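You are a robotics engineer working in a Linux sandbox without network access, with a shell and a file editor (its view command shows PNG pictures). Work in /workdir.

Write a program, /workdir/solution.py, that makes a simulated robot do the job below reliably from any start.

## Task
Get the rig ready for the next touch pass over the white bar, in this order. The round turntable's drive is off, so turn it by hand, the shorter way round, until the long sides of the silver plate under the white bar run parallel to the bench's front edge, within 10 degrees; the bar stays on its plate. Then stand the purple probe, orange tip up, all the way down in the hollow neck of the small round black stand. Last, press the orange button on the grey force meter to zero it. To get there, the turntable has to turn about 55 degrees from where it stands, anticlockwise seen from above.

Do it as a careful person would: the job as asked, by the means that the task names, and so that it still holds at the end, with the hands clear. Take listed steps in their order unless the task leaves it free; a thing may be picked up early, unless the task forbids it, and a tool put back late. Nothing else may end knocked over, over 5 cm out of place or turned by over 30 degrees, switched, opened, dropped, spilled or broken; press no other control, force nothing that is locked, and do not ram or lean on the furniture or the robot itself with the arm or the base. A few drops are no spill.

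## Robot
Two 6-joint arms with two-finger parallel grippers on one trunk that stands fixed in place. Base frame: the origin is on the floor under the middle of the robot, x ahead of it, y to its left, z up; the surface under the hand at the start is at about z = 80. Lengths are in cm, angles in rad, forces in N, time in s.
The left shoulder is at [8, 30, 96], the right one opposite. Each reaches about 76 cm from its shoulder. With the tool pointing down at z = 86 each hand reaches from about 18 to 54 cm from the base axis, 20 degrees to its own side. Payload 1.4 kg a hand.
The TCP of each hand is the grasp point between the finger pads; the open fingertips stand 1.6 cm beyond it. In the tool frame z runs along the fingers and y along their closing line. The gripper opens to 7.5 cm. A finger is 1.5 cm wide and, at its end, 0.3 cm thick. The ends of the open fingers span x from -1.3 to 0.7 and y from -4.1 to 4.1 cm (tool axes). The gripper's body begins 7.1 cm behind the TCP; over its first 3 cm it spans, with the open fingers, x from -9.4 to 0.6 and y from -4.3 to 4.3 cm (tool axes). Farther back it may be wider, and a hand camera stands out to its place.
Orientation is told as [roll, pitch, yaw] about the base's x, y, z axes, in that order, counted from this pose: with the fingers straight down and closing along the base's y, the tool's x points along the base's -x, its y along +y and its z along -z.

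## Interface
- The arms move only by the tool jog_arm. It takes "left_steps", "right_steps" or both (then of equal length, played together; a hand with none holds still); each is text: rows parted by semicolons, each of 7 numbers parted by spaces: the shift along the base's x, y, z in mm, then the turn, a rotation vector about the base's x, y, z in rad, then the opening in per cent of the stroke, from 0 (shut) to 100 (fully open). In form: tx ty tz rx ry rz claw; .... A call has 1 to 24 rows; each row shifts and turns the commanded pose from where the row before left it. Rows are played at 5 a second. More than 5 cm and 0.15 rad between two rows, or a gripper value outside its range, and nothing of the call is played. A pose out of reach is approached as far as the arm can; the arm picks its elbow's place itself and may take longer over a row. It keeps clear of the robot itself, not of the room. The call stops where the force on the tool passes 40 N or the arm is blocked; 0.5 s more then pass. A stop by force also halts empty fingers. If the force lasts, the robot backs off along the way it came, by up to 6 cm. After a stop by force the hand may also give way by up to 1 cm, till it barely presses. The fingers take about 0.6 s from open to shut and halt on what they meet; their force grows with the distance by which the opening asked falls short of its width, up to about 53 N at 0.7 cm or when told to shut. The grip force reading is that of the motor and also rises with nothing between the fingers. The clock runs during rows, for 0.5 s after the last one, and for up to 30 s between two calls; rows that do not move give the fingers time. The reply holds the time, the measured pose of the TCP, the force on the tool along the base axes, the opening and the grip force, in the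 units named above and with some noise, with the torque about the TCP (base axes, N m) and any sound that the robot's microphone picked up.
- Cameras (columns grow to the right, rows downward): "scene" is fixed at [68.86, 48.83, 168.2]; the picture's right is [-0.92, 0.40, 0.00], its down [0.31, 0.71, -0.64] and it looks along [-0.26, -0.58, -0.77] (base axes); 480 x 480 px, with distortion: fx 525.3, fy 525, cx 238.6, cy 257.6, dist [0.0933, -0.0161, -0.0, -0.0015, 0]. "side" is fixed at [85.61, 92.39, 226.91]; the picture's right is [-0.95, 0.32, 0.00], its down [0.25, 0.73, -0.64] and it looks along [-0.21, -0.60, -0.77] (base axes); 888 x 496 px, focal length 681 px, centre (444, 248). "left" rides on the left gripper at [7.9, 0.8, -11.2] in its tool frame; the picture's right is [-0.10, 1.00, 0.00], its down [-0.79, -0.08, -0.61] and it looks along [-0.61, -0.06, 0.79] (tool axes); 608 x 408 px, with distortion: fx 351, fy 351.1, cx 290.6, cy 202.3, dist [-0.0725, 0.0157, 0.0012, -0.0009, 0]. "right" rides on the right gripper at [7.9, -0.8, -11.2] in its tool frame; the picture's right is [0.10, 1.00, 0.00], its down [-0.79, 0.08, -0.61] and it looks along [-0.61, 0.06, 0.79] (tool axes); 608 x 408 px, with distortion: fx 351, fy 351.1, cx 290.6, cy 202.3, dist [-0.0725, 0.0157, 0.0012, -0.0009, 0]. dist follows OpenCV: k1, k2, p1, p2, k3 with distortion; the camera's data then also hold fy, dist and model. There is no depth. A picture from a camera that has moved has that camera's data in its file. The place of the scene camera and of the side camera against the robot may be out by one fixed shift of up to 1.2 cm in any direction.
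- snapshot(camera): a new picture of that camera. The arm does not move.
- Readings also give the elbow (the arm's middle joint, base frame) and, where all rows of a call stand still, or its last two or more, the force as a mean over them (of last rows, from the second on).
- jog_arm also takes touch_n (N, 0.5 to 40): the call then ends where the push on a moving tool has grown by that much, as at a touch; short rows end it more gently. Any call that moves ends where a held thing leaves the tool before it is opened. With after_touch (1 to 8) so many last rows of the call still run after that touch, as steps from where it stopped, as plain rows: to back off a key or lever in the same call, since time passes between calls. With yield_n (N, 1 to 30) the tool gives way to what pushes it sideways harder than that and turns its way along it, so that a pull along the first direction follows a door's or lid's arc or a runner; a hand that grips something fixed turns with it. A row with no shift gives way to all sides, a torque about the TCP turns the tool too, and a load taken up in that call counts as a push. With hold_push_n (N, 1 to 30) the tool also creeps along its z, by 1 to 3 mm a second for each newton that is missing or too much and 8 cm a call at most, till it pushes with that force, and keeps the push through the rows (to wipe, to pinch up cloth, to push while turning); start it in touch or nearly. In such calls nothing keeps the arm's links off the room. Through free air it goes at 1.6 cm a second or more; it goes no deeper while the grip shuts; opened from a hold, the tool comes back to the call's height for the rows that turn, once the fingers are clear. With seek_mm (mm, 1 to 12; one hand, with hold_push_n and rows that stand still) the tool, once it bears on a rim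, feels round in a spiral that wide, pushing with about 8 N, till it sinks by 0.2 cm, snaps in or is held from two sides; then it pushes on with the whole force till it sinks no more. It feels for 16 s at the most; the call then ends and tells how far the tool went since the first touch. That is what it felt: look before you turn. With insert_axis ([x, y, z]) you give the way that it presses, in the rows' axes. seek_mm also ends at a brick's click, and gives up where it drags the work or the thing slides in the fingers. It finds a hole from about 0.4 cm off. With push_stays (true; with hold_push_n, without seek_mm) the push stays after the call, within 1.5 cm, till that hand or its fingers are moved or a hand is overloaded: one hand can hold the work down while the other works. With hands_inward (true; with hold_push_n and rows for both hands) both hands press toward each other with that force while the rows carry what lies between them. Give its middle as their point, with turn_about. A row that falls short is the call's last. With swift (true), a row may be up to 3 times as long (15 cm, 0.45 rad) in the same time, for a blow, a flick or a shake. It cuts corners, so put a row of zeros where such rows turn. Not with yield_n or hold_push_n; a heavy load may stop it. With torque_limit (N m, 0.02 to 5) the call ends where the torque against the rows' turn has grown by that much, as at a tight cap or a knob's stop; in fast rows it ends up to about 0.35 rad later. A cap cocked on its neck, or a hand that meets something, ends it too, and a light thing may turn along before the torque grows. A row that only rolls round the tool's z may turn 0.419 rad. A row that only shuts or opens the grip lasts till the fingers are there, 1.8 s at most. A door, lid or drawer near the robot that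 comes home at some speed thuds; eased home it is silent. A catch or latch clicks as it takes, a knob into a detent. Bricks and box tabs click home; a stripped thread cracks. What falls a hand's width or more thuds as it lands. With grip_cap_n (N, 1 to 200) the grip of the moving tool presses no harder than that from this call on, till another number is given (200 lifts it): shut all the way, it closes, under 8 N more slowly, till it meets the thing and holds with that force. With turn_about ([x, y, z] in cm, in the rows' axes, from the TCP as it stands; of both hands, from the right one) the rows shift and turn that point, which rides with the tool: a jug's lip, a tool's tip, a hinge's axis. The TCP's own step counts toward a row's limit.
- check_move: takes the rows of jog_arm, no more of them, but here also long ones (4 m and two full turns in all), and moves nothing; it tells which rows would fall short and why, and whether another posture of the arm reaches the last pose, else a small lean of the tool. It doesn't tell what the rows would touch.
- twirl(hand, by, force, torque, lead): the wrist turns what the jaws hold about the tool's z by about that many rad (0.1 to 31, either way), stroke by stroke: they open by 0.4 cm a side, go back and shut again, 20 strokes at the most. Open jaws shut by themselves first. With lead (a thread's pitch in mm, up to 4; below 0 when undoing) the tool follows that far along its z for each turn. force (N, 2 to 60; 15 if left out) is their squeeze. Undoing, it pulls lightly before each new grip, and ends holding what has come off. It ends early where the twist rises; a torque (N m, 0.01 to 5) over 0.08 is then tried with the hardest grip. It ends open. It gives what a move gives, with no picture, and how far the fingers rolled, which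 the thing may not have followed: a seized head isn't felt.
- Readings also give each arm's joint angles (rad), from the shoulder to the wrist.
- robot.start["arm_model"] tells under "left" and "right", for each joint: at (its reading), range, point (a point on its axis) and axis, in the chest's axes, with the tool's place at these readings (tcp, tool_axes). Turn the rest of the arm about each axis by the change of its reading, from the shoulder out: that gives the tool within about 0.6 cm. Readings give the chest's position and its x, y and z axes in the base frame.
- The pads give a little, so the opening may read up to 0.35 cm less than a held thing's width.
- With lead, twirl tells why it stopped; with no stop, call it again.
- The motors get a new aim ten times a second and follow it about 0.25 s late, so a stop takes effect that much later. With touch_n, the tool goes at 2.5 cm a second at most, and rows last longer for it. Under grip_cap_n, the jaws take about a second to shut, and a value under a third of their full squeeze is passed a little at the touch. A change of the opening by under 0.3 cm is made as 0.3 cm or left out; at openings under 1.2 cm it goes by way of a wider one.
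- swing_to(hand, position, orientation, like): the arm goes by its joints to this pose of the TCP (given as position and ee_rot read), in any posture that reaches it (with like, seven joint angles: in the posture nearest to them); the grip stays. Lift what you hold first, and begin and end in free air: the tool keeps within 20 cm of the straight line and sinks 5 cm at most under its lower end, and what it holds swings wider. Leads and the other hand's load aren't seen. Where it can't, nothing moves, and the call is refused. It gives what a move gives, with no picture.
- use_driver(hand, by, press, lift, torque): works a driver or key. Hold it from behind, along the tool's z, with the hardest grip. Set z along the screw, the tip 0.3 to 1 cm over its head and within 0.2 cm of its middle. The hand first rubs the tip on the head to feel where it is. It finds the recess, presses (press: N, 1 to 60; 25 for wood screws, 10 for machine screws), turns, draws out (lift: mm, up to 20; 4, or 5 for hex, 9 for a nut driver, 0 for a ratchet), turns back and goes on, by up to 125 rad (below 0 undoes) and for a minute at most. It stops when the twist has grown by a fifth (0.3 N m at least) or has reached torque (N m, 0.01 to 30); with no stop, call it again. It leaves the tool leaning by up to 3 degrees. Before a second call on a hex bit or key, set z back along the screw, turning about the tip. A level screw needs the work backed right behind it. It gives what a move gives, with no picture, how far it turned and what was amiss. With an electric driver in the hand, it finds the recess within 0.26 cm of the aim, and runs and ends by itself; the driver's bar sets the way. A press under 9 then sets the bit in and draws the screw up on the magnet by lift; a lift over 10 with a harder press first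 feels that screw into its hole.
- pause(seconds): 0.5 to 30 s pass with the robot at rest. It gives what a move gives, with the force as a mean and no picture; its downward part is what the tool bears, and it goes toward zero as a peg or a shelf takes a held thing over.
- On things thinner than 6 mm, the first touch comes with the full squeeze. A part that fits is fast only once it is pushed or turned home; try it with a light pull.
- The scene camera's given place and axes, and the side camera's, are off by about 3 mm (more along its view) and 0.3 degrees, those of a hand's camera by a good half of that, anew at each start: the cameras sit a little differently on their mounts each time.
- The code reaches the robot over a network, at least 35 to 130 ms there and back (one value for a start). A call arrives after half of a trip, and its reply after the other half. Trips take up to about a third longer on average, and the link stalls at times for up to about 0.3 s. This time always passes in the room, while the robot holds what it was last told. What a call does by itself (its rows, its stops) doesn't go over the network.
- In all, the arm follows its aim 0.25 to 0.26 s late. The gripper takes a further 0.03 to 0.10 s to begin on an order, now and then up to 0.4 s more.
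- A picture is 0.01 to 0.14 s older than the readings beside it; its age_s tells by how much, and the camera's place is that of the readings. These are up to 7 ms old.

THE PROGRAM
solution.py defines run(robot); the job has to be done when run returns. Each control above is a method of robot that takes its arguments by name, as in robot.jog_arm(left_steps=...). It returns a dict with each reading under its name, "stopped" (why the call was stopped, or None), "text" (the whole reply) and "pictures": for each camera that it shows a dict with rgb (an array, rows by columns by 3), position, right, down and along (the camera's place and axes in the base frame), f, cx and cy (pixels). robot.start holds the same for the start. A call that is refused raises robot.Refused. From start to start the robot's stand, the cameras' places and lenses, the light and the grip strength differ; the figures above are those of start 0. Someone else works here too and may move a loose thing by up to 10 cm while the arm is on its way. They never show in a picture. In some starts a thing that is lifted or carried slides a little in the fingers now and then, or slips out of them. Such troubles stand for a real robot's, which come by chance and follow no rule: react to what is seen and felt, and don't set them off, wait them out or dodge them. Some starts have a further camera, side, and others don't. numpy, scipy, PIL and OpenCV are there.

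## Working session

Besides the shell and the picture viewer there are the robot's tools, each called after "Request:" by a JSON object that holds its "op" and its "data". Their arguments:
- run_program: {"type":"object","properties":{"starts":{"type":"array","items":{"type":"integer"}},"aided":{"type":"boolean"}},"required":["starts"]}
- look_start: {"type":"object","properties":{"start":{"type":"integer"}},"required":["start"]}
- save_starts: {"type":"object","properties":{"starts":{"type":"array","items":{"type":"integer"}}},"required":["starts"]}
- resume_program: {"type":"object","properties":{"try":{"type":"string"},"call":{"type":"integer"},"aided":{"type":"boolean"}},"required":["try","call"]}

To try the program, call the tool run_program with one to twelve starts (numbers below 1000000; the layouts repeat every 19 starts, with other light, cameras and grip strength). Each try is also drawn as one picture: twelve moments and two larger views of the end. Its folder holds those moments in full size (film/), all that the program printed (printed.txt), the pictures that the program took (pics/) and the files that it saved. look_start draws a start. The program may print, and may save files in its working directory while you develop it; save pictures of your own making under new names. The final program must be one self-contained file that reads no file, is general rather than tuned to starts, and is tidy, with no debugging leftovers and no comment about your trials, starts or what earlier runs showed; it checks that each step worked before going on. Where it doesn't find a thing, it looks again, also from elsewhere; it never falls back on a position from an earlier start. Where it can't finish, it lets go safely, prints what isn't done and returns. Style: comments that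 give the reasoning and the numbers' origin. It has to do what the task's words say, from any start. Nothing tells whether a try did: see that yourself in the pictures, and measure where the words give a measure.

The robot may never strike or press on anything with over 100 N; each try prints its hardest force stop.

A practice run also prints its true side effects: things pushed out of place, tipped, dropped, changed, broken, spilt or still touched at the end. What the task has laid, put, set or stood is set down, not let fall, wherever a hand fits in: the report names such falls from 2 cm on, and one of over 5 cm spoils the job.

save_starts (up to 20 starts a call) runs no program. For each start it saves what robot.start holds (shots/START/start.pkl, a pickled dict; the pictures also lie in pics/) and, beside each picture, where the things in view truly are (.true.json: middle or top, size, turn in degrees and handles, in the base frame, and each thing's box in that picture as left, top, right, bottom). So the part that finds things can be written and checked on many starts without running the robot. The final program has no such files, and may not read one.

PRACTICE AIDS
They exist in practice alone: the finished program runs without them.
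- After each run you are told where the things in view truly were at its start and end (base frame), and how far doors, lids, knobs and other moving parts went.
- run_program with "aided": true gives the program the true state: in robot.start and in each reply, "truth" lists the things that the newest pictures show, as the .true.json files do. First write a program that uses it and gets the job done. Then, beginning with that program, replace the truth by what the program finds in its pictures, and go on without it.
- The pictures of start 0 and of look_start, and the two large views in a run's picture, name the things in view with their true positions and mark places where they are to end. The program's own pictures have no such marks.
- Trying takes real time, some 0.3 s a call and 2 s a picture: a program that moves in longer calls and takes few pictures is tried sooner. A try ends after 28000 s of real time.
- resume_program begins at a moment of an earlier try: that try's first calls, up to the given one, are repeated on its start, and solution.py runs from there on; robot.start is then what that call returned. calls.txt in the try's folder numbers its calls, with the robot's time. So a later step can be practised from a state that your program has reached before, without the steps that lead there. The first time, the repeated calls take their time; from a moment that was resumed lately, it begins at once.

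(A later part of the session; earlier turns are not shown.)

```bash
cd /workdir; ls; ls runs | tail -30; ls runs/050_start3002 runs/050_start3002/*/ | head -80; cat runs/050_start3002/printed.txt; md5sum solution.py; wc -l solution.py src/*.py
```

```text
dev
kin0.py
pics
runs
shots
solution.py
src
start0
summ.py
v
047_start1020
047_start1021
047_start1022
047_start1023
048_start1009
048_start1016
049_start2000
049_start2001
049_start2002
049_start2003
049_start2004
049_start2005
049_start2006
049_start2007
049_start2008
049_start2009
049_start2010
049_start2011
050_start3000
050_start3001
050_start3002
050_start3003
050_start3004
050_start3005
050_start3006
050_start3007
050_start3008
050_start3009
050_start3010
050_start3011
runs/050_start3002:
calls.txt
film
film.png
pics
printed.txt
solution.py

runs/050_start3002/film/:
00_0s.png
01_24s.png
02_42s.png
03_45s.png
04_56s.png
05_70s.png
06_86s.png
07_102s.png
08_124s.png
09_140s.png
10_163s.png
11_169s.png

runs/050_start3002/pics/:
000_left.json
000_left.png
000_right.json
000_right.png
000_scene.json
000_scene.png
000_side.json
000_side.png
004_right.json
004_right.png
008_left.json
008_left.png
026_scene.json
026_scene.png
028_scene.json
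028_scene.png
030_scene.json
030_scene.png
032_scene.json
032_scene.png
039_scene.json
039_scene.png
048_right.json
048_right.png
051_right.json
051_right.png
065_scene.json
065_scene.png
069_right.json
069_right.png
072_right.json
072_right.png
088_right.json
088_right.png
091_right.json
091_right.png
095_right.json
095_right.png
111_right.json
111_right.png
125_right.json
125_right.png
126_scene.json
126_scene.png
127_side.json
127_side.png
132_right.json
132_right.png
133_scene.json
133_scene.png
135_scene.json
135_scene.png
Not done: stand the probe, zero the meter, confirm that all still holds (the probe is out of reach).
6b94e15befc79ec62346c6f44f0e2000  solution.py
  1503 solution.py
    66 src/harness.py
   102 src/p1_base.py
   159 src/p2_shapes.py
   151 src/p3_view.py
   178 src/p4_find.py
   232 src/p5_arm.py
   192 src/p6_room.py
   126 src/p7_turn.py
   274 src/p8_probe.py
    89 src/p9_run.py
  3072 total
```

```bash
cd /workdir; cut -c1-220 runs/050_start3002/calls.txt
```

```text
1 8.7 s jog_arm
2 12.6 s jog_arm
3 12.7 s snapshot
4 19.1 s jog_arm
5 24.0 s jog_arm
6 24.1 s snapshot
7 28.5 s jog_arm
8 30.4 s jog_arm
9 31.8 s jog_arm
10 32.6 s jog_arm
11 33.4 s jog_arm
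12 34.2 s jog_arm
13 35.0 s jog_arm
14 35.8 s jog_arm
15 36.7 s jog_arm
16 37.5 s jog_arm
17 38.3 s jog_arm
18 39.3 s jog_arm
19 42.2 s jog_arm
20 42.3 s snapshot
21 45.4 s jog_arm
22 45.5 s snapshot
23 48.0 s jog_arm
24 48.0 s snapshot
25 49.3 s jog_arm
26 49.4 s snapshot
27 51.1 s jog_arm
28 52.3 s jog_arm
29 53.3 s jog_arm
30 54.1 s jog_arm
31 55.7 s jog_arm
32 55.8 s snapshot
33 63.0 s jog_arm
34 66.3 s jog_arm
35 69.6 s jog_arm
36 73.0 s jog_arm
37 74.7 s jog_arm
38 74.8 s snapshot
39 76.9 s jog_arm
40 77.7 s jog_arm
41 77.8 s snapshot
42 79.3 s jog_arm
43 80.2 s jog_arm
44 81.0 s jog_arm
45 81.8 s jog_arm
46 82.6 s jog_arm
47 83.4 s jog_arm
48 84.2 s jog_arm
49 86.2 s jog_arm
50 87.0 s jog_arm
51 88.5 s jog_arm
52 90.0 s jog_arm
53 90.2 s snapshot
54 94.8 s jog_arm
55 96.4 s jog_arm
56 96.5 s snapshot
57 98.6 s jog_arm
58 99.4 s jog_arm
59 99.5 s snapshot
60 101.1 s jog_arm
61 101.9 s jog_arm
62 102.7 s jog_arm
63 103.5 s jog_arm
64 104.3 s jog_arm
65 105.2 s jog_arm
66 106.0 s jog_arm
67 106.8 s jog_arm
68 107.6 s jog_arm
69 109.4 s jog_arm
70 110.2 s jog_arm
71 111.8 s jog_arm
72 113.0 s jog_arm
73 113.1 s snapshot
74 117.7 s jog_arm
75 117.8 s snapshot
76 124.1 s jog_arm
77 124.9 s jog_arm
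78 125.0 s snapshot
79 127.1 s jog_arm
80 127.9 s jog_arm
81 128.7 s jog_arm
82 129.6 s jog_arm
83 130.4 s jog_arm
84 131.2 s jog_arm
85 132.0 s jog_arm
86 132.8 s jog_arm
87 133.6 s jog_arm
88 134.5 s jog_arm
89 136.7 s jog_arm
90 139.9 s jog_arm
91 140.8 s jog_arm
92 140.9 s snapshot
93 142.4 s jog_arm
94 143.2 s jog_arm
95 144.0 s jog_arm
96 144.8 s jog_arm
97 145.6 s jog_arm
98 146.4 s jog_arm
99 147.3 s jog_arm
100 148.9 s jog_arm
101 150.5 s jog_arm
102 151.3 s jog_arm
103 152.5 s jog_arm
104 153.5 s jog_arm
105 153.6 s snapshot
106 154.1 s snapshot
107 154.3 s snapshot
108 156.1 s jog_arm
109 161.4 s jog_arm
110 162.6 s jog_arm
111 162.7 s snapshot
112 163.1 s snapshot
113 168.9 s jog_arm
114 169.0 s snapshot
```

View /workdir/runs/050_start3002/film.png

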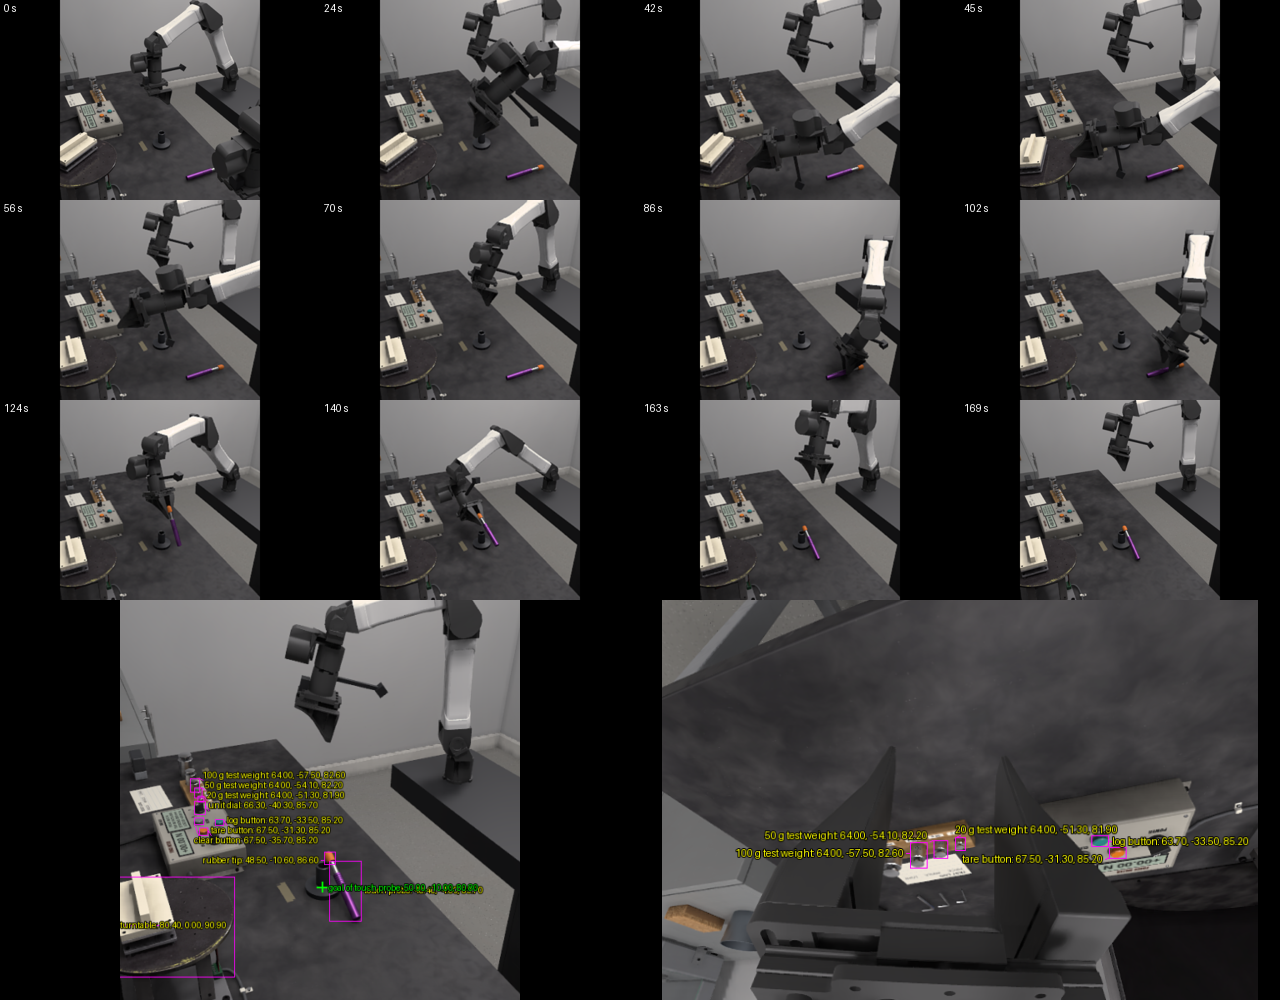

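```bash
cd /workdir; cat src/p1_base.py src/p5_arm.py src/p8_probe.py
```

```text
"""Ready the touch rig: turn the turntable, stand the probe, zero the meter.

Things are found by fitting their outlines to a picture. The fixed cameras give
the rough places; the hand that does the work then looks for itself, because its
readings are some degrees off but its camera and its fingers err together.
Lengths are in cm and angles in rad, in the robot's base frame.
"""
import itertools
from collections import namedtuple

import cv2
import numpy as np
from scipy.ndimage import map_coordinates, maximum_filter
from scipy.spatial.transform import Rotation

X, Y, Z = np.eye(3)
rad = np.radians
Pose = namedtuple("Pose", "at axes")


class Failed(Exception):
    """A step that cannot be finished; the text says why."""


# ---------------------------------------------------------------- geometry

def length(v):
    return np.linalg.norm(v, axis=-1)


def unit(v):
    return v / (length(v)[..., None] + 1e-12)


def flat(v):
    return v * (X + Y)


def turn(vector):
    return Rotation.from_rotvec(vector).as_matrix()


def about(axis, angle):
    """The rotation about one of the base's axes, given by its index."""
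    c, s = np.cos(angle), np.sin(angle)
    i, j = (axis + 1) % 3, (axis + 2) % 3
    matrix = np.eye(3)
    matrix[i, i], matrix[i, j], matrix[j, i], matrix[j, j] = c, -s, s, c
    return matrix


def turn_between(a, b):
    """The rotation vector that takes axes a to axes b."""
    return Rotation.from_matrix(b @ a.T).as_rotvec()


def heading(v):
    return np.arctan2(v[..., 1], v[..., 0])


def toward(angle):
    return np.stack([np.cos(angle), np.sin(angle), np.zeros_like(angle)], -1)


def wrap(angle, period=2 * np.pi):
    return (angle + period / 2) % period - period / 2


def axes_along(z, x):
    """Axes with the given z, and their x as near to the given one as may be."""
    y = unit(np.cross(z, x))
    return np.column_stack([np.cross(y, unit(z)), y, unit(z)])


def shifted(pose, by):
    return Pose(pose.at + by, pose.axes)


def compose(frame, pose):
    """A pose given in a frame, told in that frame's parent."""
    return Pose(frame.at + frame.axes @ pose.at, frame.axes @ pose.axes)


def relative(frame, pose):
    """A pose told in a frame's own axes."""
    return Pose((pose.at - frame.at) @ frame.axes, frame.axes.T @ pose.axes)


def hand_for(held, thing):
    """The pose of a hand that has what it holds at the given pose."""
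    axes = thing.axes @ held.axes.T
    return Pose(thing.at - axes @ held.at, axes)


def grid(*ticks):
    return np.stack(np.meshgrid(*ticks, indexing="ij"), -1).astype(float)


def span(half, step):
    return np.arange(-int(half / step), int(half / step) + 1) * step


# ---------------------------------------------------------------- the arms
# Link sizes and joint ranges are those of robot.start["arm_model"].

UPPER_ARM, FOREARM, WRIST_LINK = 26.4, np.array([-6, 0, 24.5]), 7.4
WRIST_TO_TCP = np.array([4.4, 0, 16.625])
ELBOW_CRANK = np.arctan2(-FOREARM[0], FOREARM[2])
# The elbow is kept 0.36 rad short of straight: any straighter, and the hand sinks by 3 cm.
JOINT_LOW = np.array([-2.58, -1.535, ELBOW_CRANK + 0.36, -1.535, -1.535, -2.059])
JOINT_HIGH = np.array([2.58, 2.059, 3.054, 1.535, 1.535, 2.059])
CM_PER_RAD = 14.0  # the reach that a rad of the elbow makes when it is well bent
DOWN = np.diag([-1.0, 1.0, -1.0])  # tool axes with the fingers straight down
FINGERTIP = np.array([0.65, 0, 1.6])  # the corner that is lowest when the hand leans
CAMERA = np.array([7.9, 0, -11.2])
STROKE = 7.5


class Slipped(Failed):
    """The probe has left the fingers."""


def tool_axes(bearing, lean):
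    """Fingers leaning from straight down toward a bearing, the camera behind them."""
    return about(2, bearing) @ about(1, -lean) @ DOWN


def placed(axes, point, at):
    """The hand pose that puts a point of the tool frame at a place."""
    return Pose(at - axes @ point, axes)


def inverse(base, pose):
    """The joint angles for a hand pose; one beyond reach gives a straight elbow."""
    wrist = pose.at - pose.axes @ WRIST_TO_TCP - base
    swing = heading(wrist)
    axes = about(2, -swing) @ pose.axes
    yaw = np.arcsin(np.clip(axes[1, 2], -1, 1))
    pitch = np.arctan2(axes[0, 2], axes[2, 2]) % (2 * np.pi)
    roll = heading((about(1, pitch) @ about(0, -yaw)).T @ axes[:, 0])
    out = length(flat(wrist)) - 2 - WRIST_LINK * np.sin(pitch)
    up = wrist[2] - WRIST_LINK * np.cos(pitch)
    fore = length(FOREARM)
    bend = np.arccos(np.clip((out ** 2 + up ** 2 - UPPER_ARM ** 2 - fore ** 2) / (2 * UPPER_ARM * fore), -1, 1))
    shoulder = np.arctan2(out, up) - np.arctan2(fore * np.sin(bend), UPPER_ARM + fore * np.cos(bend))
    elbow = bend + ELBOW_CRANK
    return np.array([swing, shoulder, elbow, pitch - shoulder - elbow, yaw, roll])


def stretch(elbow):
    """The distance from shoulder to wrist."""
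    return length(UPPER_ARM * Z + about(1, elbow) @ FOREARM)


def forward(base, joints):
    """The hand's pose, and the places of the shoulder, the elbow and the wrist's two hinges."""
    axes = about(2, joints[0])
    points = [base + axes @ (2 * X)]
    for angle, part in zip(joints[1:4], (UPPER_ARM * Z, FOREARM, WRIST_LINK * Z)):
        axes = axes @ about(1, angle)
        points.append(points[-1] + axes @ part)
    axes = axes @ about(0, -joints[4]) @ about(2, joints[5])
    return Pose(points[-1] + axes @ WRIST_TO_TCP, axes), np.array(points)


class Arm:
    """One arm, with its poses corrected for what the wrist's three joints read wrong.

    Moves are sent as steps from the measured pose, so the sag is carried along.
    """

    def __init__(self, link, name):
        self.link, self.name = link, name
        self.side = 1 if name == "left" else -1
        self.told_base = self.base = np.array([6, 30 * self.side, 96.0])
        self.home = inverse(self.base, link.hands[name])
        self.offsets = np.zeros(6)  # true joint angles less the readings
        self.excess = np.zeros(3)  # what was sent in vain against something that the hand touches
        self.blocks = 0  # how often a move has ended as blocked
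        self.claw = 100
        self.held = None  # the probe's pose in the tool frame

    @property
    def pose(self):
        return self.pose_at(inverse(self.told_base, self.link.hands[self.name]) + self.offsets)

    @property
    def fingertip(self):
        return self.pose.at + self.pose.axes @ FINGERTIP

    @property
    def probe(self):
        return compose(self.pose, self.held)

    @property
    def width(self):
        return self.link.widths[self.name]

    def joints(self, pose):
        return inverse(self.base, pose)

    def pose_at(self, joints):
        return forward(self.base, joints)[0]

    def learn(self, thing, level):
        """Correct the wrist so that the `level` axes of a thing just seen come out horizontal.

        Returns the thing's pose as it then appears.
        """
        before = self.pose
        joints = self.joints(before)
        hinges = [turn_between(before.axes, self.pose_at(joints + 0.01 * e).axes) / 0.01 for e in np.eye(6)[3:]]
        directions = thing.axes.T[level]
        slope = np.cross(directions, Z) @ np.transpose(hinges)
        # The 0.05 weighs a degree of error in the picture against 4.5 degrees in the joints.
        self.offsets[3:] -= slope.T @ np.linalg.solve(slope @ slope.T + 0.05 * np.eye(len(level)), directions[:, 2])
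        # In the home pose the fingertips lie within millimetres of their reading, however they lean.
        told, turned = (forward(self.told_base, self.home + offsets)[0] for offsets in (0, self.offsets))
        self.base = self.told_base + told.at - turned.at
        return compose(self.pose, relative(before, thing))

    def ease(self, *poses):
        """The least distance in rad of any joint from its limit, over these poses."""
        joints = np.array([self.joints(pose) for pose in poses]) - self.offsets
        margins = np.minimum(joints - JOINT_LOW, JOINT_HIGH - joints)
        # A nearly straight elbow gains little reach by a rad, so the reach left counts too.
        return min(margins.min(), (stretch(JOINT_LOW[2]) - stretch(joints[:, 2].min())) / CM_PER_RAD)

    def spheres(self, joints, opening=None):
        """Balls (x, y, z, radius) that enclose the arm; the two fingertips come first."""
        pose, (_, elbow, pitch, yaw) = forward(self.base, joints)
        half = (self.width if opening is None else opening) / 2
        fingers = ((-0.2, half + 0.2, 0.9, 1.0), (-2.0, half + 0.3, -3.5, 2.6),
                   (-2.0, half / 2 + 1.5, -8.5, 3.4), (-7.0, half / 2 + 1.5, -8.5, 3.4))
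        balls = [(x, side * y, z, radius) for x, y, z, radius in fingers for side in (1, -1)]
        balls += [(-4.4, 0, -13, 4), (3.5, 0, -12, 1.8), (*CAMERA, 2.4)]  # motor, camera arm, camera
        if self.held is not None:
            balls += [(*(self.held.at + s * self.held.axes[:, 2]), PROBE_RADIUS) for s in np.linspace(0.8, 13.2, 6)]
        balls = np.array(balls)
        balls[:, :3] = pose.at + balls[:, :3] @ pose.axes.T
        links = np.vstack([np.linspace(elbow, pitch, 5), yaw])
        return np.vstack([balls, np.column_stack([links, np.full(len(links), 4.2)])])

    def play(self, steps):
        """Send rows of shift and turn. Tells whether all of them were played."""
        rows = [" ".join(f"{v:.4f}" for v in (*10 * step[:3], *step[3:], self.claw)) for step in steps]
        stopped = self.link.jog(self.name, rows)
        if self.held is not None and ("left the tool" in (stopped or "") or self.width < 0.7):
            self.held = None
            raise Slipped("the probe slipped out of the fingers")
        if stopped:
            self.blocks += "blocked" in stopped
            self.excess = np.zeros(3)  # after a stop the command starts anew from the measured pose
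        return not stopped

    def glide(self, way, speed=3.5):
        """Follow way(0) to way(1) at up to `speed` cm a row. The arm is springy, so ease in and out."""
        for count in range(1, 25):
            k = np.arange(count + 1) / count
            told = [forward(self.told_base, self.joints(way(s)) - self.offsets)[0] for s in k * k * (3 - 2 * k)]
            steps = np.array([(*(b.at - a.at), *turn_between(a.axes, b.axes)) for a, b in zip(told, told[1:])])
            jerks = np.diff(steps[:, :3], axis=0, prepend=0, append=0)
            if length(steps[:, :3]).max() < speed and length(steps[:, 3:]).max() < 0.14 and length(jerks).max() < 1:
                return self.play(steps)
        return self.glide(lambda s: way(s / 2), speed) and self.glide(lambda s: way((1 + s) / 2), speed)

    def line(self, goal, again=True):
        """Go straight. Far out, the arm can count as blocked in free air, so after one block it goes on."""
        start, blocks = self.pose, self.blocks
        spin = turn_between(start.axes, goal.axes)
        played = self.glide(lambda s: Pose(start.at + s * (goal.at - start.at), turn(s * spin) @ start.axes), 2.0)
        return played or again and self.blocks > blocks and self.line(goal, False)

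    def shift(self, by):
        return self.line(shifted(self.pose, by))

    def miss(self, goal):
        """The shift that brings the working point, fingertip or probe's butt, to where `goal` has it."""
        now, point = self.pose, FINGERTIP if self.held is None else self.held.at
        return goal.at - now.at + (goal.axes - now.axes) @ point

    def settle(self, goal, tolerance, tries):
        """Go to a pose and send what friction left undone, till the reading agrees."""
        for _ in range(tries):
            aligned = length(turn_between(self.pose.axes, goal.axes)) < 0.02
            if aligned and length(self.miss(goal)) < tolerance:
                break
            if not (self.shift(self.miss(goal)) if aligned else self.line(goal)):
                self.rise(3)
                raise Failed(f"the {self.name} arm was stopped on its way")

    def lower(self, goal, push, beyond, step):
        """Sink to the pose where a touch is due, and up to `beyond` past it. Tells whether it touched.

        The force readings are mostly friction, so a touch is told from the hand
        falling behind its orders; it ends `push` cm behind. Every step also sends
        the sideways error, since a pressed arm creeps outward.
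        """
        for _ in range(60):
            before, miss, blocks = self.pose.at, self.miss(goal), self.blocks
            order = flat(miss) - step * Z
            if miss[2] > beyond or not self.shift(order):
                break
            if self.blocks > blocks:
                push *= 0.85  # the block took the push away; it is built up again, to a little less
            moved = self.pose.at - before
            moved[2] = min(moved[2], 0)  # a jerk upward comes from a sticking joint, and is no push
            self.excess = self.excess + order - moved if -moved[2] < 0.6 * step else np.zeros(3)
            # Friction alone can swallow 1.1 cm where the joints turn back.
            if -moved[2] < 0.3 * step and -self.excess[2] > (push if miss[2] > -0.8 else max(push, 1.4)):
                return True
        return False

    def relax(self, share=1.0):
        """Take back that share of the push."""
        back, self.excess = -share * self.excess, (1 - share) * self.excess
        if length(back) > 0.05:
            self.shift(back)

    def rise(self, height):
        """Go straight up; friction swallows part of it, so by the reading."""
        top = self.pose.at[2] + height
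        self.relax()
        for _ in range(3):
            missing = top - self.pose.at[2]
            if missing > 0.2 * height:
                self.shift(missing * Z)

    def grip(self, opening):
        """Open to so many cm; 0 shuts with full force."""
        self.claw = 100 * opening / STROKE
        self.play(np.zeros((4, 6)))


# ---------------------------------------------------------------- step 2: the probe
# The probe is taken from its tip's side with the fingers leaning some 35 degrees.
# With the probe upright the camera then looks along it from above, so one picture
# holds both the butt and the stand's mouth. It goes in tilted, like a peg into a
# tight hole, and is set upright once its butt is inside.

OPENING = 4.0  # 1.2 cm of room on either side of the probe
# Drawn back by these (tool axes), the hand sees all of what it is about to touch.
HOVER, CLOSE = np.array([2.5, 0, -10.5]), np.array([0.8, 0, -3.4])
EASY = 0.04  # rad that a plan leaves to every joint's limit
Grasp = namedtuple("Grasp", "arm held lay")  # lay: where to put it down for a better grip, or None
Entry = namedtuple("Entry", "worth bearing tilt lookout")


def bench_spots(room):
    """Places on the free strip of the bench in front of the instruments, the middle ones first."""
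    return [flat(room.table.at) + np.array([-34, y, BENCH]) for y in (11, -11, 0, 22, -22, 36, -36)]


def lays(room):
    """Poses in which the probe could be laid down, well away from the stand."""
    spots = [spot for spot in bench_spots(room)[:5] if length(flat(spot - room.stand.at)) > 14]
    return [Pose(spot + PROBE_RADIUS * Z - PROBE_LENGTH / 2 * along, axes_along(along, -Z))
            for spot in spots for along in toward(rad(np.arange(0, 360, 30)))]


def held_pose(lean, sense=1, grip=GRIP_POINT):
    """The probe in the tool frame when it and the fingertips both rest on the bench."""
    along = sense * np.array([np.cos(lean), 0, -np.sin(lean)])
    down = np.array([np.sin(lean), 0, np.cos(lean)])
    return Pose(FINGERTIP - PROBE_RADIUS * down - grip * along, axes_along(along, down))


def grip_pose(held, probe):
    """The hand's pose that takes a lying probe so; like that of a held one, its x points down."""
    return hand_for(held, Pose(probe.at, axes_along(probe.axes[:, 2], -Z)))


def at_mouth(stand, held, bearing, tilt=0, ahead=0, height=0):
    """The hand's pose with the probe's top leaning toward the bearing; the butt's place counts from the mouth."""
    butt = stand.at + (STAND_TOP + height) * Z + ahead * toward(bearing)
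    return hand_for(held, Pose(butt, about(2, bearing) @ about(1, tilt)))


def backed(pose, by):
    return shifted(pose, pose.axes @ by)


def pick_ease(room, arm, held, probe):
    """How comfortably the arm reaches a lying probe with that grip; below 0 it can't."""
    pose = grip_pose(held, probe)
    ease = arm.ease(pose, backed(pose, HOVER), shifted(pose, 8 * Z))
    if ease > 0 and room.clearance(arm, arm.joints(pose), OPENING, ("bench", "other")) < 0:
        return -0.01
    return ease


def plan_entry(room, arm, held, aside=7.5):
    """The best way into the neck: with much tilt, easy to reach and near the arm's present posture.

    It starts at a lookout so many cm aside; from 7.5 cm on, the whole stand shows beside the fingers.
    """
    options, now = [], arm.joints(arm.pose)
    for bearing in rad(np.arange(-180, 180, 10)):
        seated = at_mouth(room.stand, held, bearing, height=-WELL_DEPTH)
        upright = arm.ease(seated, shifted(seated, 7 * Z))
        for tilt, side in itertools.product(rad([30, 22, 14, 0]), (1, -1)) if upright > 0 else ():
            lookout = shifted(at_mouth(room.stand, held, bearing, tilt, 3 * np.sin(tilt) - 4.5, 4),
                              aside * side * toward(bearing + np.pi / 2))
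            ease = min(upright, arm.ease(lookout, *(at_mouth(room.stand, held, bearing, tilt, 0, z) for z in (0, 3))))
            # Ease comes first up to 0.1 rad, because close to its limits the arm moves by jerks.
            worth = 2 * min(ease, 0.1) + 0.2 * ease + 0.3 * tilt - 0.01 * length(arm.joints(lookout) - now)
            if ease > EASY / 2:
                options.append((Entry(worth, bearing, tilt, lookout), seated))
    for entry, seated in sorted(options, key=lambda option: -option[0].worth):
        if all(room.clearance(arm, arm.joints(pose), 1.6, ("bench", "stand", "other")) > 1
               for pose in (seated, entry.lookout)):
            return entry
    return None


def plan_grasp(room, probe):
    """A grip that goes straight on to the stand, else one that lays the probe better first."""
    grips = []
    for arm, lean in itertools.product(room.arms, (28, 35, 42)):
        entry = plan_entry(room, arm, held_pose(rad(lean)))
        if entry is not None:
            grips.append((entry.worth - 0.004 * abs(lean - 35), Grasp(arm, held_pose(rad(lean)), None)))
    if not grips:
        raise Failed("the stand is out of reach")

    def direct(pose):
        eases = [pick_ease(room, grasp.arm, grasp.held, pose) for _, grasp in grips]
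        return [(worth + min(ease, 0.15), grasp) for (worth, grasp), ease in zip(grips, eases) if ease > EASY]

    options = direct(probe)
    targets = [] if options else [(lay, max(gain for gain, _ in direct(lay))) for lay in lays(room) if direct(lay)]
    for arm, lean, sense, grip in itertools.product(room.arms, (5, 20, 35, 50), (1, -1), (GRIP_POINT, 4.0)):
        held = held_pose(rad(lean), sense, grip)
        ease = pick_ease(room, arm, held, probe) if targets else 0
        for lay, gain in targets if ease > EASY else ():
            both = min(ease, pick_ease(room, arm, held, lay))
            if both > EASY:
                # Easy now and easy afterward, gripped near the middle and carried a short way.
                worth = min(both, 0.25) + gain + 0.05 * grip - 0.003 * length(lay.at - probe.at)
                options.append((worth, Grasp(arm, held, lay)))
    if not options:
        raise Failed("the probe is out of reach")
    return max(options, key=lambda option: option[0])[1]


def pick_up(room):
    """Takes the probe; returns the grasp that holds it."""
    probe = None
    for _ in range(6):
        probe = probe or room.locate("probe", find_lying_probe, bench_spots(room), 28, LYING)
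        arm, held, _ = grasp = plan_grasp(room, probe)
        room.travel(arm, backed(grip_pose(held, probe), HOVER))
        arm.grip(OPENING)
        before, probe = probe, room.hand_look(arm, find_lying_probe, LYING)
        # Someone may have moved it meanwhile; the cameras themselves differ by up to 3 cm.
        if probe is None or length(probe.at - before.at) > 3.5 or probe.axes[:, 2] @ before.axes[:, 2] < 0.96:
            continue
        arm.settle(backed(grip_pose(held, probe), CLOSE), 0.5, 2)
        before, probe = probe, room.hand_look(arm, find_lying_probe, LYING)
        if probe is not None and length(probe.at - before.at) < 2:
            arm.settle(shifted(grip_pose(held, probe), 1.5 * Z), 0.3, 3)
            arm.lower(grip_pose(held, probe), 0.5, 0.4, 0.5)
            arm.relax(0.5)
            arm.grip(0)
            if 1.1 < arm.width < 1.9:  # the probe is 1.5 cm thick
                arm.held = held
                arm.rise(4)
                return grasp
            arm.grip(OPENING)
        arm.rise(8)
        probe = None
    raise Failed("the probe could not be gripped")


def lay_down(room, arm, lay=None):
    """Set the held probe down on the bench, by default where that is easiest, and let go."""
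    def comfort(lay):
        pose = hand_for(arm.held, lay)
        return min(arm.ease(pose, shifted(pose, 8 * Z)), 0.3) - 0.1 * lay.axes[0, 2]  # best with its tip to the robot

    goal = hand_for(arm.held, lay or max(lays(room), key=comfort))
    room.travel(arm, shifted(goal, 7 * Z))
    arm.settle(shifted(goal, 3 * Z), 0.6, 2)
    arm.lower(goal, 0.7, 3, 0.5)
    arm.relax(0.5)
    arm.held = None
    arm.grip(OPENING)
    arm.rise(8)


def approach_stand(room, arm):
    """Bring the probe beside the stand and see it from there. Returns the way in, or None."""
    room.hand_view(arm)  # for how the probe really sits
    for aside in (7.5, 7.5, 10, 10, 12.5):
        entry = plan_entry(room, arm, arm.held, aside)
        # With under 4.5 cm standing out of the fingers, it would have to drop into the neck.
        if entry is None or length(arm.held.at - FINGERTIP) < 4.5:
            return None
        room.travel(arm, entry.lookout)
        seen = room.hand_look(arm, find_stand)
        # Where someone has moved the stand, the plan is made anew.
        still = seen is not None and length(flat(seen.at - room.stand.at)) < 3.5
        room.stand = seen or room.locate("stand", find_stand, bench_spots(room), 28)
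        if still:
            return entry
    raise Failed("the holding hand does not see the stand")


def depth(room, arm):
    """How far the held probe's butt is below the stand's mouth."""
    return room.stand.at[2] + STAND_TOP - arm.probe.at[2]


def enter(room, arm, entry, aside):
    """Work the butt into the mouth, aiming so many cm beside its middle. Tells whether it sank.

    The neck is only 0.2 cm wider than the probe all round, about what the arm
    scatters by. Leaning, the butt's low edge enters like a wedge from twice as far off.
    """
    def pose(tilt, ahead, low_edge):
        middle = at_mouth(room.stand, arm.held, entry.bearing, tilt, ahead, low_edge + PROBE_RADIUS * np.sin(tilt))
        return shifted(middle, aside * toward(entry.bearing + np.pi / 2))

    # Just beyond the mouth, the butt leaves most of it in view; that look is twice as exact as the last.
    tilt = entry.tilt
    beyond = pose(tilt, 0.4 + 3.4 * np.sin(tilt), 2.5)
    if arm.ease(beyond) > EASY / 2:
        arm.settle(beyond, 0.4, 3)
        room.stand = find_mouth(room.hand_view(arm), room.stand) or room.stand
    # Of the way back, the play in the gears keeps 0.25 cm; the rest puts the low edge in the mouth's middle.
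    back = -0.25 - 1.2 * np.sin(tilt)
    arm.settle(pose(tilt, back, 2.5), 0.6, 2)
    arm.lower(pose(tilt, back, -0.3), 1.2, 1.2, 0.45)
    if length(flat(arm.miss(pose(tilt, back, 0)))) > 0.9:  # beside the neck, going on would shove the stand
        return False
    # Forward till its flank lies on the far rim, then upright, pressing down all the while.
    arm.glide(lambda s: pose(tilt, back + (0.9 * np.sin(tilt) - back) * s, -0.2 * s), 0.25)
    strain = flat(arm.excess)  # left in the arm, it would drag the stand along
    arm.glide(lambda s: shifted(pose(tilt * (1 - s), -0.3 * s, -0.8 * s), -s * strain), 0.5)
    arm.excess = arm.excess - strain
    return depth(room, arm) > 0.6


def seat(room, arm, bearing):
    """Lower the entered probe to the floor of the neck. Tells whether it got there."""
    # The light stand gives way by some millimetres, so it is now where the butt is.
    room.stand = shifted(room.stand, flat(arm.probe.at - room.stand.at))
    arm.line(at_mouth(room.stand, arm.held, bearing, height=-depth(room, arm) - 0.5))
    # Beside the neck it would have sunk too. Where the neck can't be made out round it, sinking
    # twice in one place will do, because the stand has been seen in that place in between.
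    again = room.sunk_at is not None and length(flat(room.sunk_at - arm.probe.at)) < 1
    room.sunk_at = arm.probe.at
    if not again and find_neck(room.hand_view(arm), room.stand) is None:
        return False
    # Straight down from here: the hidden butt's place is a guess now, and steering by it would drag the stand.
    arm.lower(shifted(arm.pose, (depth(room, arm) - WELL_DEPTH) * Z), 1.0, 1.5, 0.7)
    return depth(room, arm) > WELL_DEPTH - 1.5  # stuck higher up, it would fall too far or topple


def release(room, arm, bearing):
    """Open, and back away from the standing probe."""
    arm.relax(0.7)
    arm.held, room.probe_stands = None, True
    arm.grip(OPENING + 0.5)
    arm.shift(-5.5 * toward(bearing) + 1.5 * Z)
    arm.rise(3)


def probe_is_home(room):
    """Whether some camera shows it seated: the nearer hand's, a fixed one, or the hand's from farther back."""
    def seated(view):
        return find_seated_probe(view, room.stand)

    arm = min(room.arms, key=lambda arm: length(room.stand.at - arm.pose.at))
    return bool(seated(room.hand_view(arm)) or room.fixed_look(seated)
                or room.face(arm, room.stand.at + 7 * Z, 32) and seated(room.hand_view(arm)))


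def carry_probe(room):
    """One pick-up. It ends with the hand empty, the probe in the stand if all goes well."""
    room.probe_stands = False
    room.stand = room.locate("stand", find_stand, bench_spots(room), 28)
    entry = None
    try:
        arm, _, lay = pick_up(room)
        for aside in () if lay else (0, 0, 0.25, -0.25, 0, 0.45, -0.45):
            entry = approach_stand(room, arm)
            if entry is None:
                break
            if enter(room, arm, entry, aside) and seat(room, arm, entry.bearing):
                release(room, arm, entry.bearing)
                return
            arm.rise(depth(room, arm) + 4)
        lay_down(room, arm, lay)
    except Slipped:
        if entry is not None:
            release(room, arm, entry.bearing)  # lost near the neck, it may have dropped in


def stand_probe(room):
    pick_ups = 0
    while not (room.probe_stands and probe_is_home(room)):
        if pick_ups == 6:
            raise Failed("the probe would not go into the stand")
        pick_ups += 1
        carry_probe(room)
```

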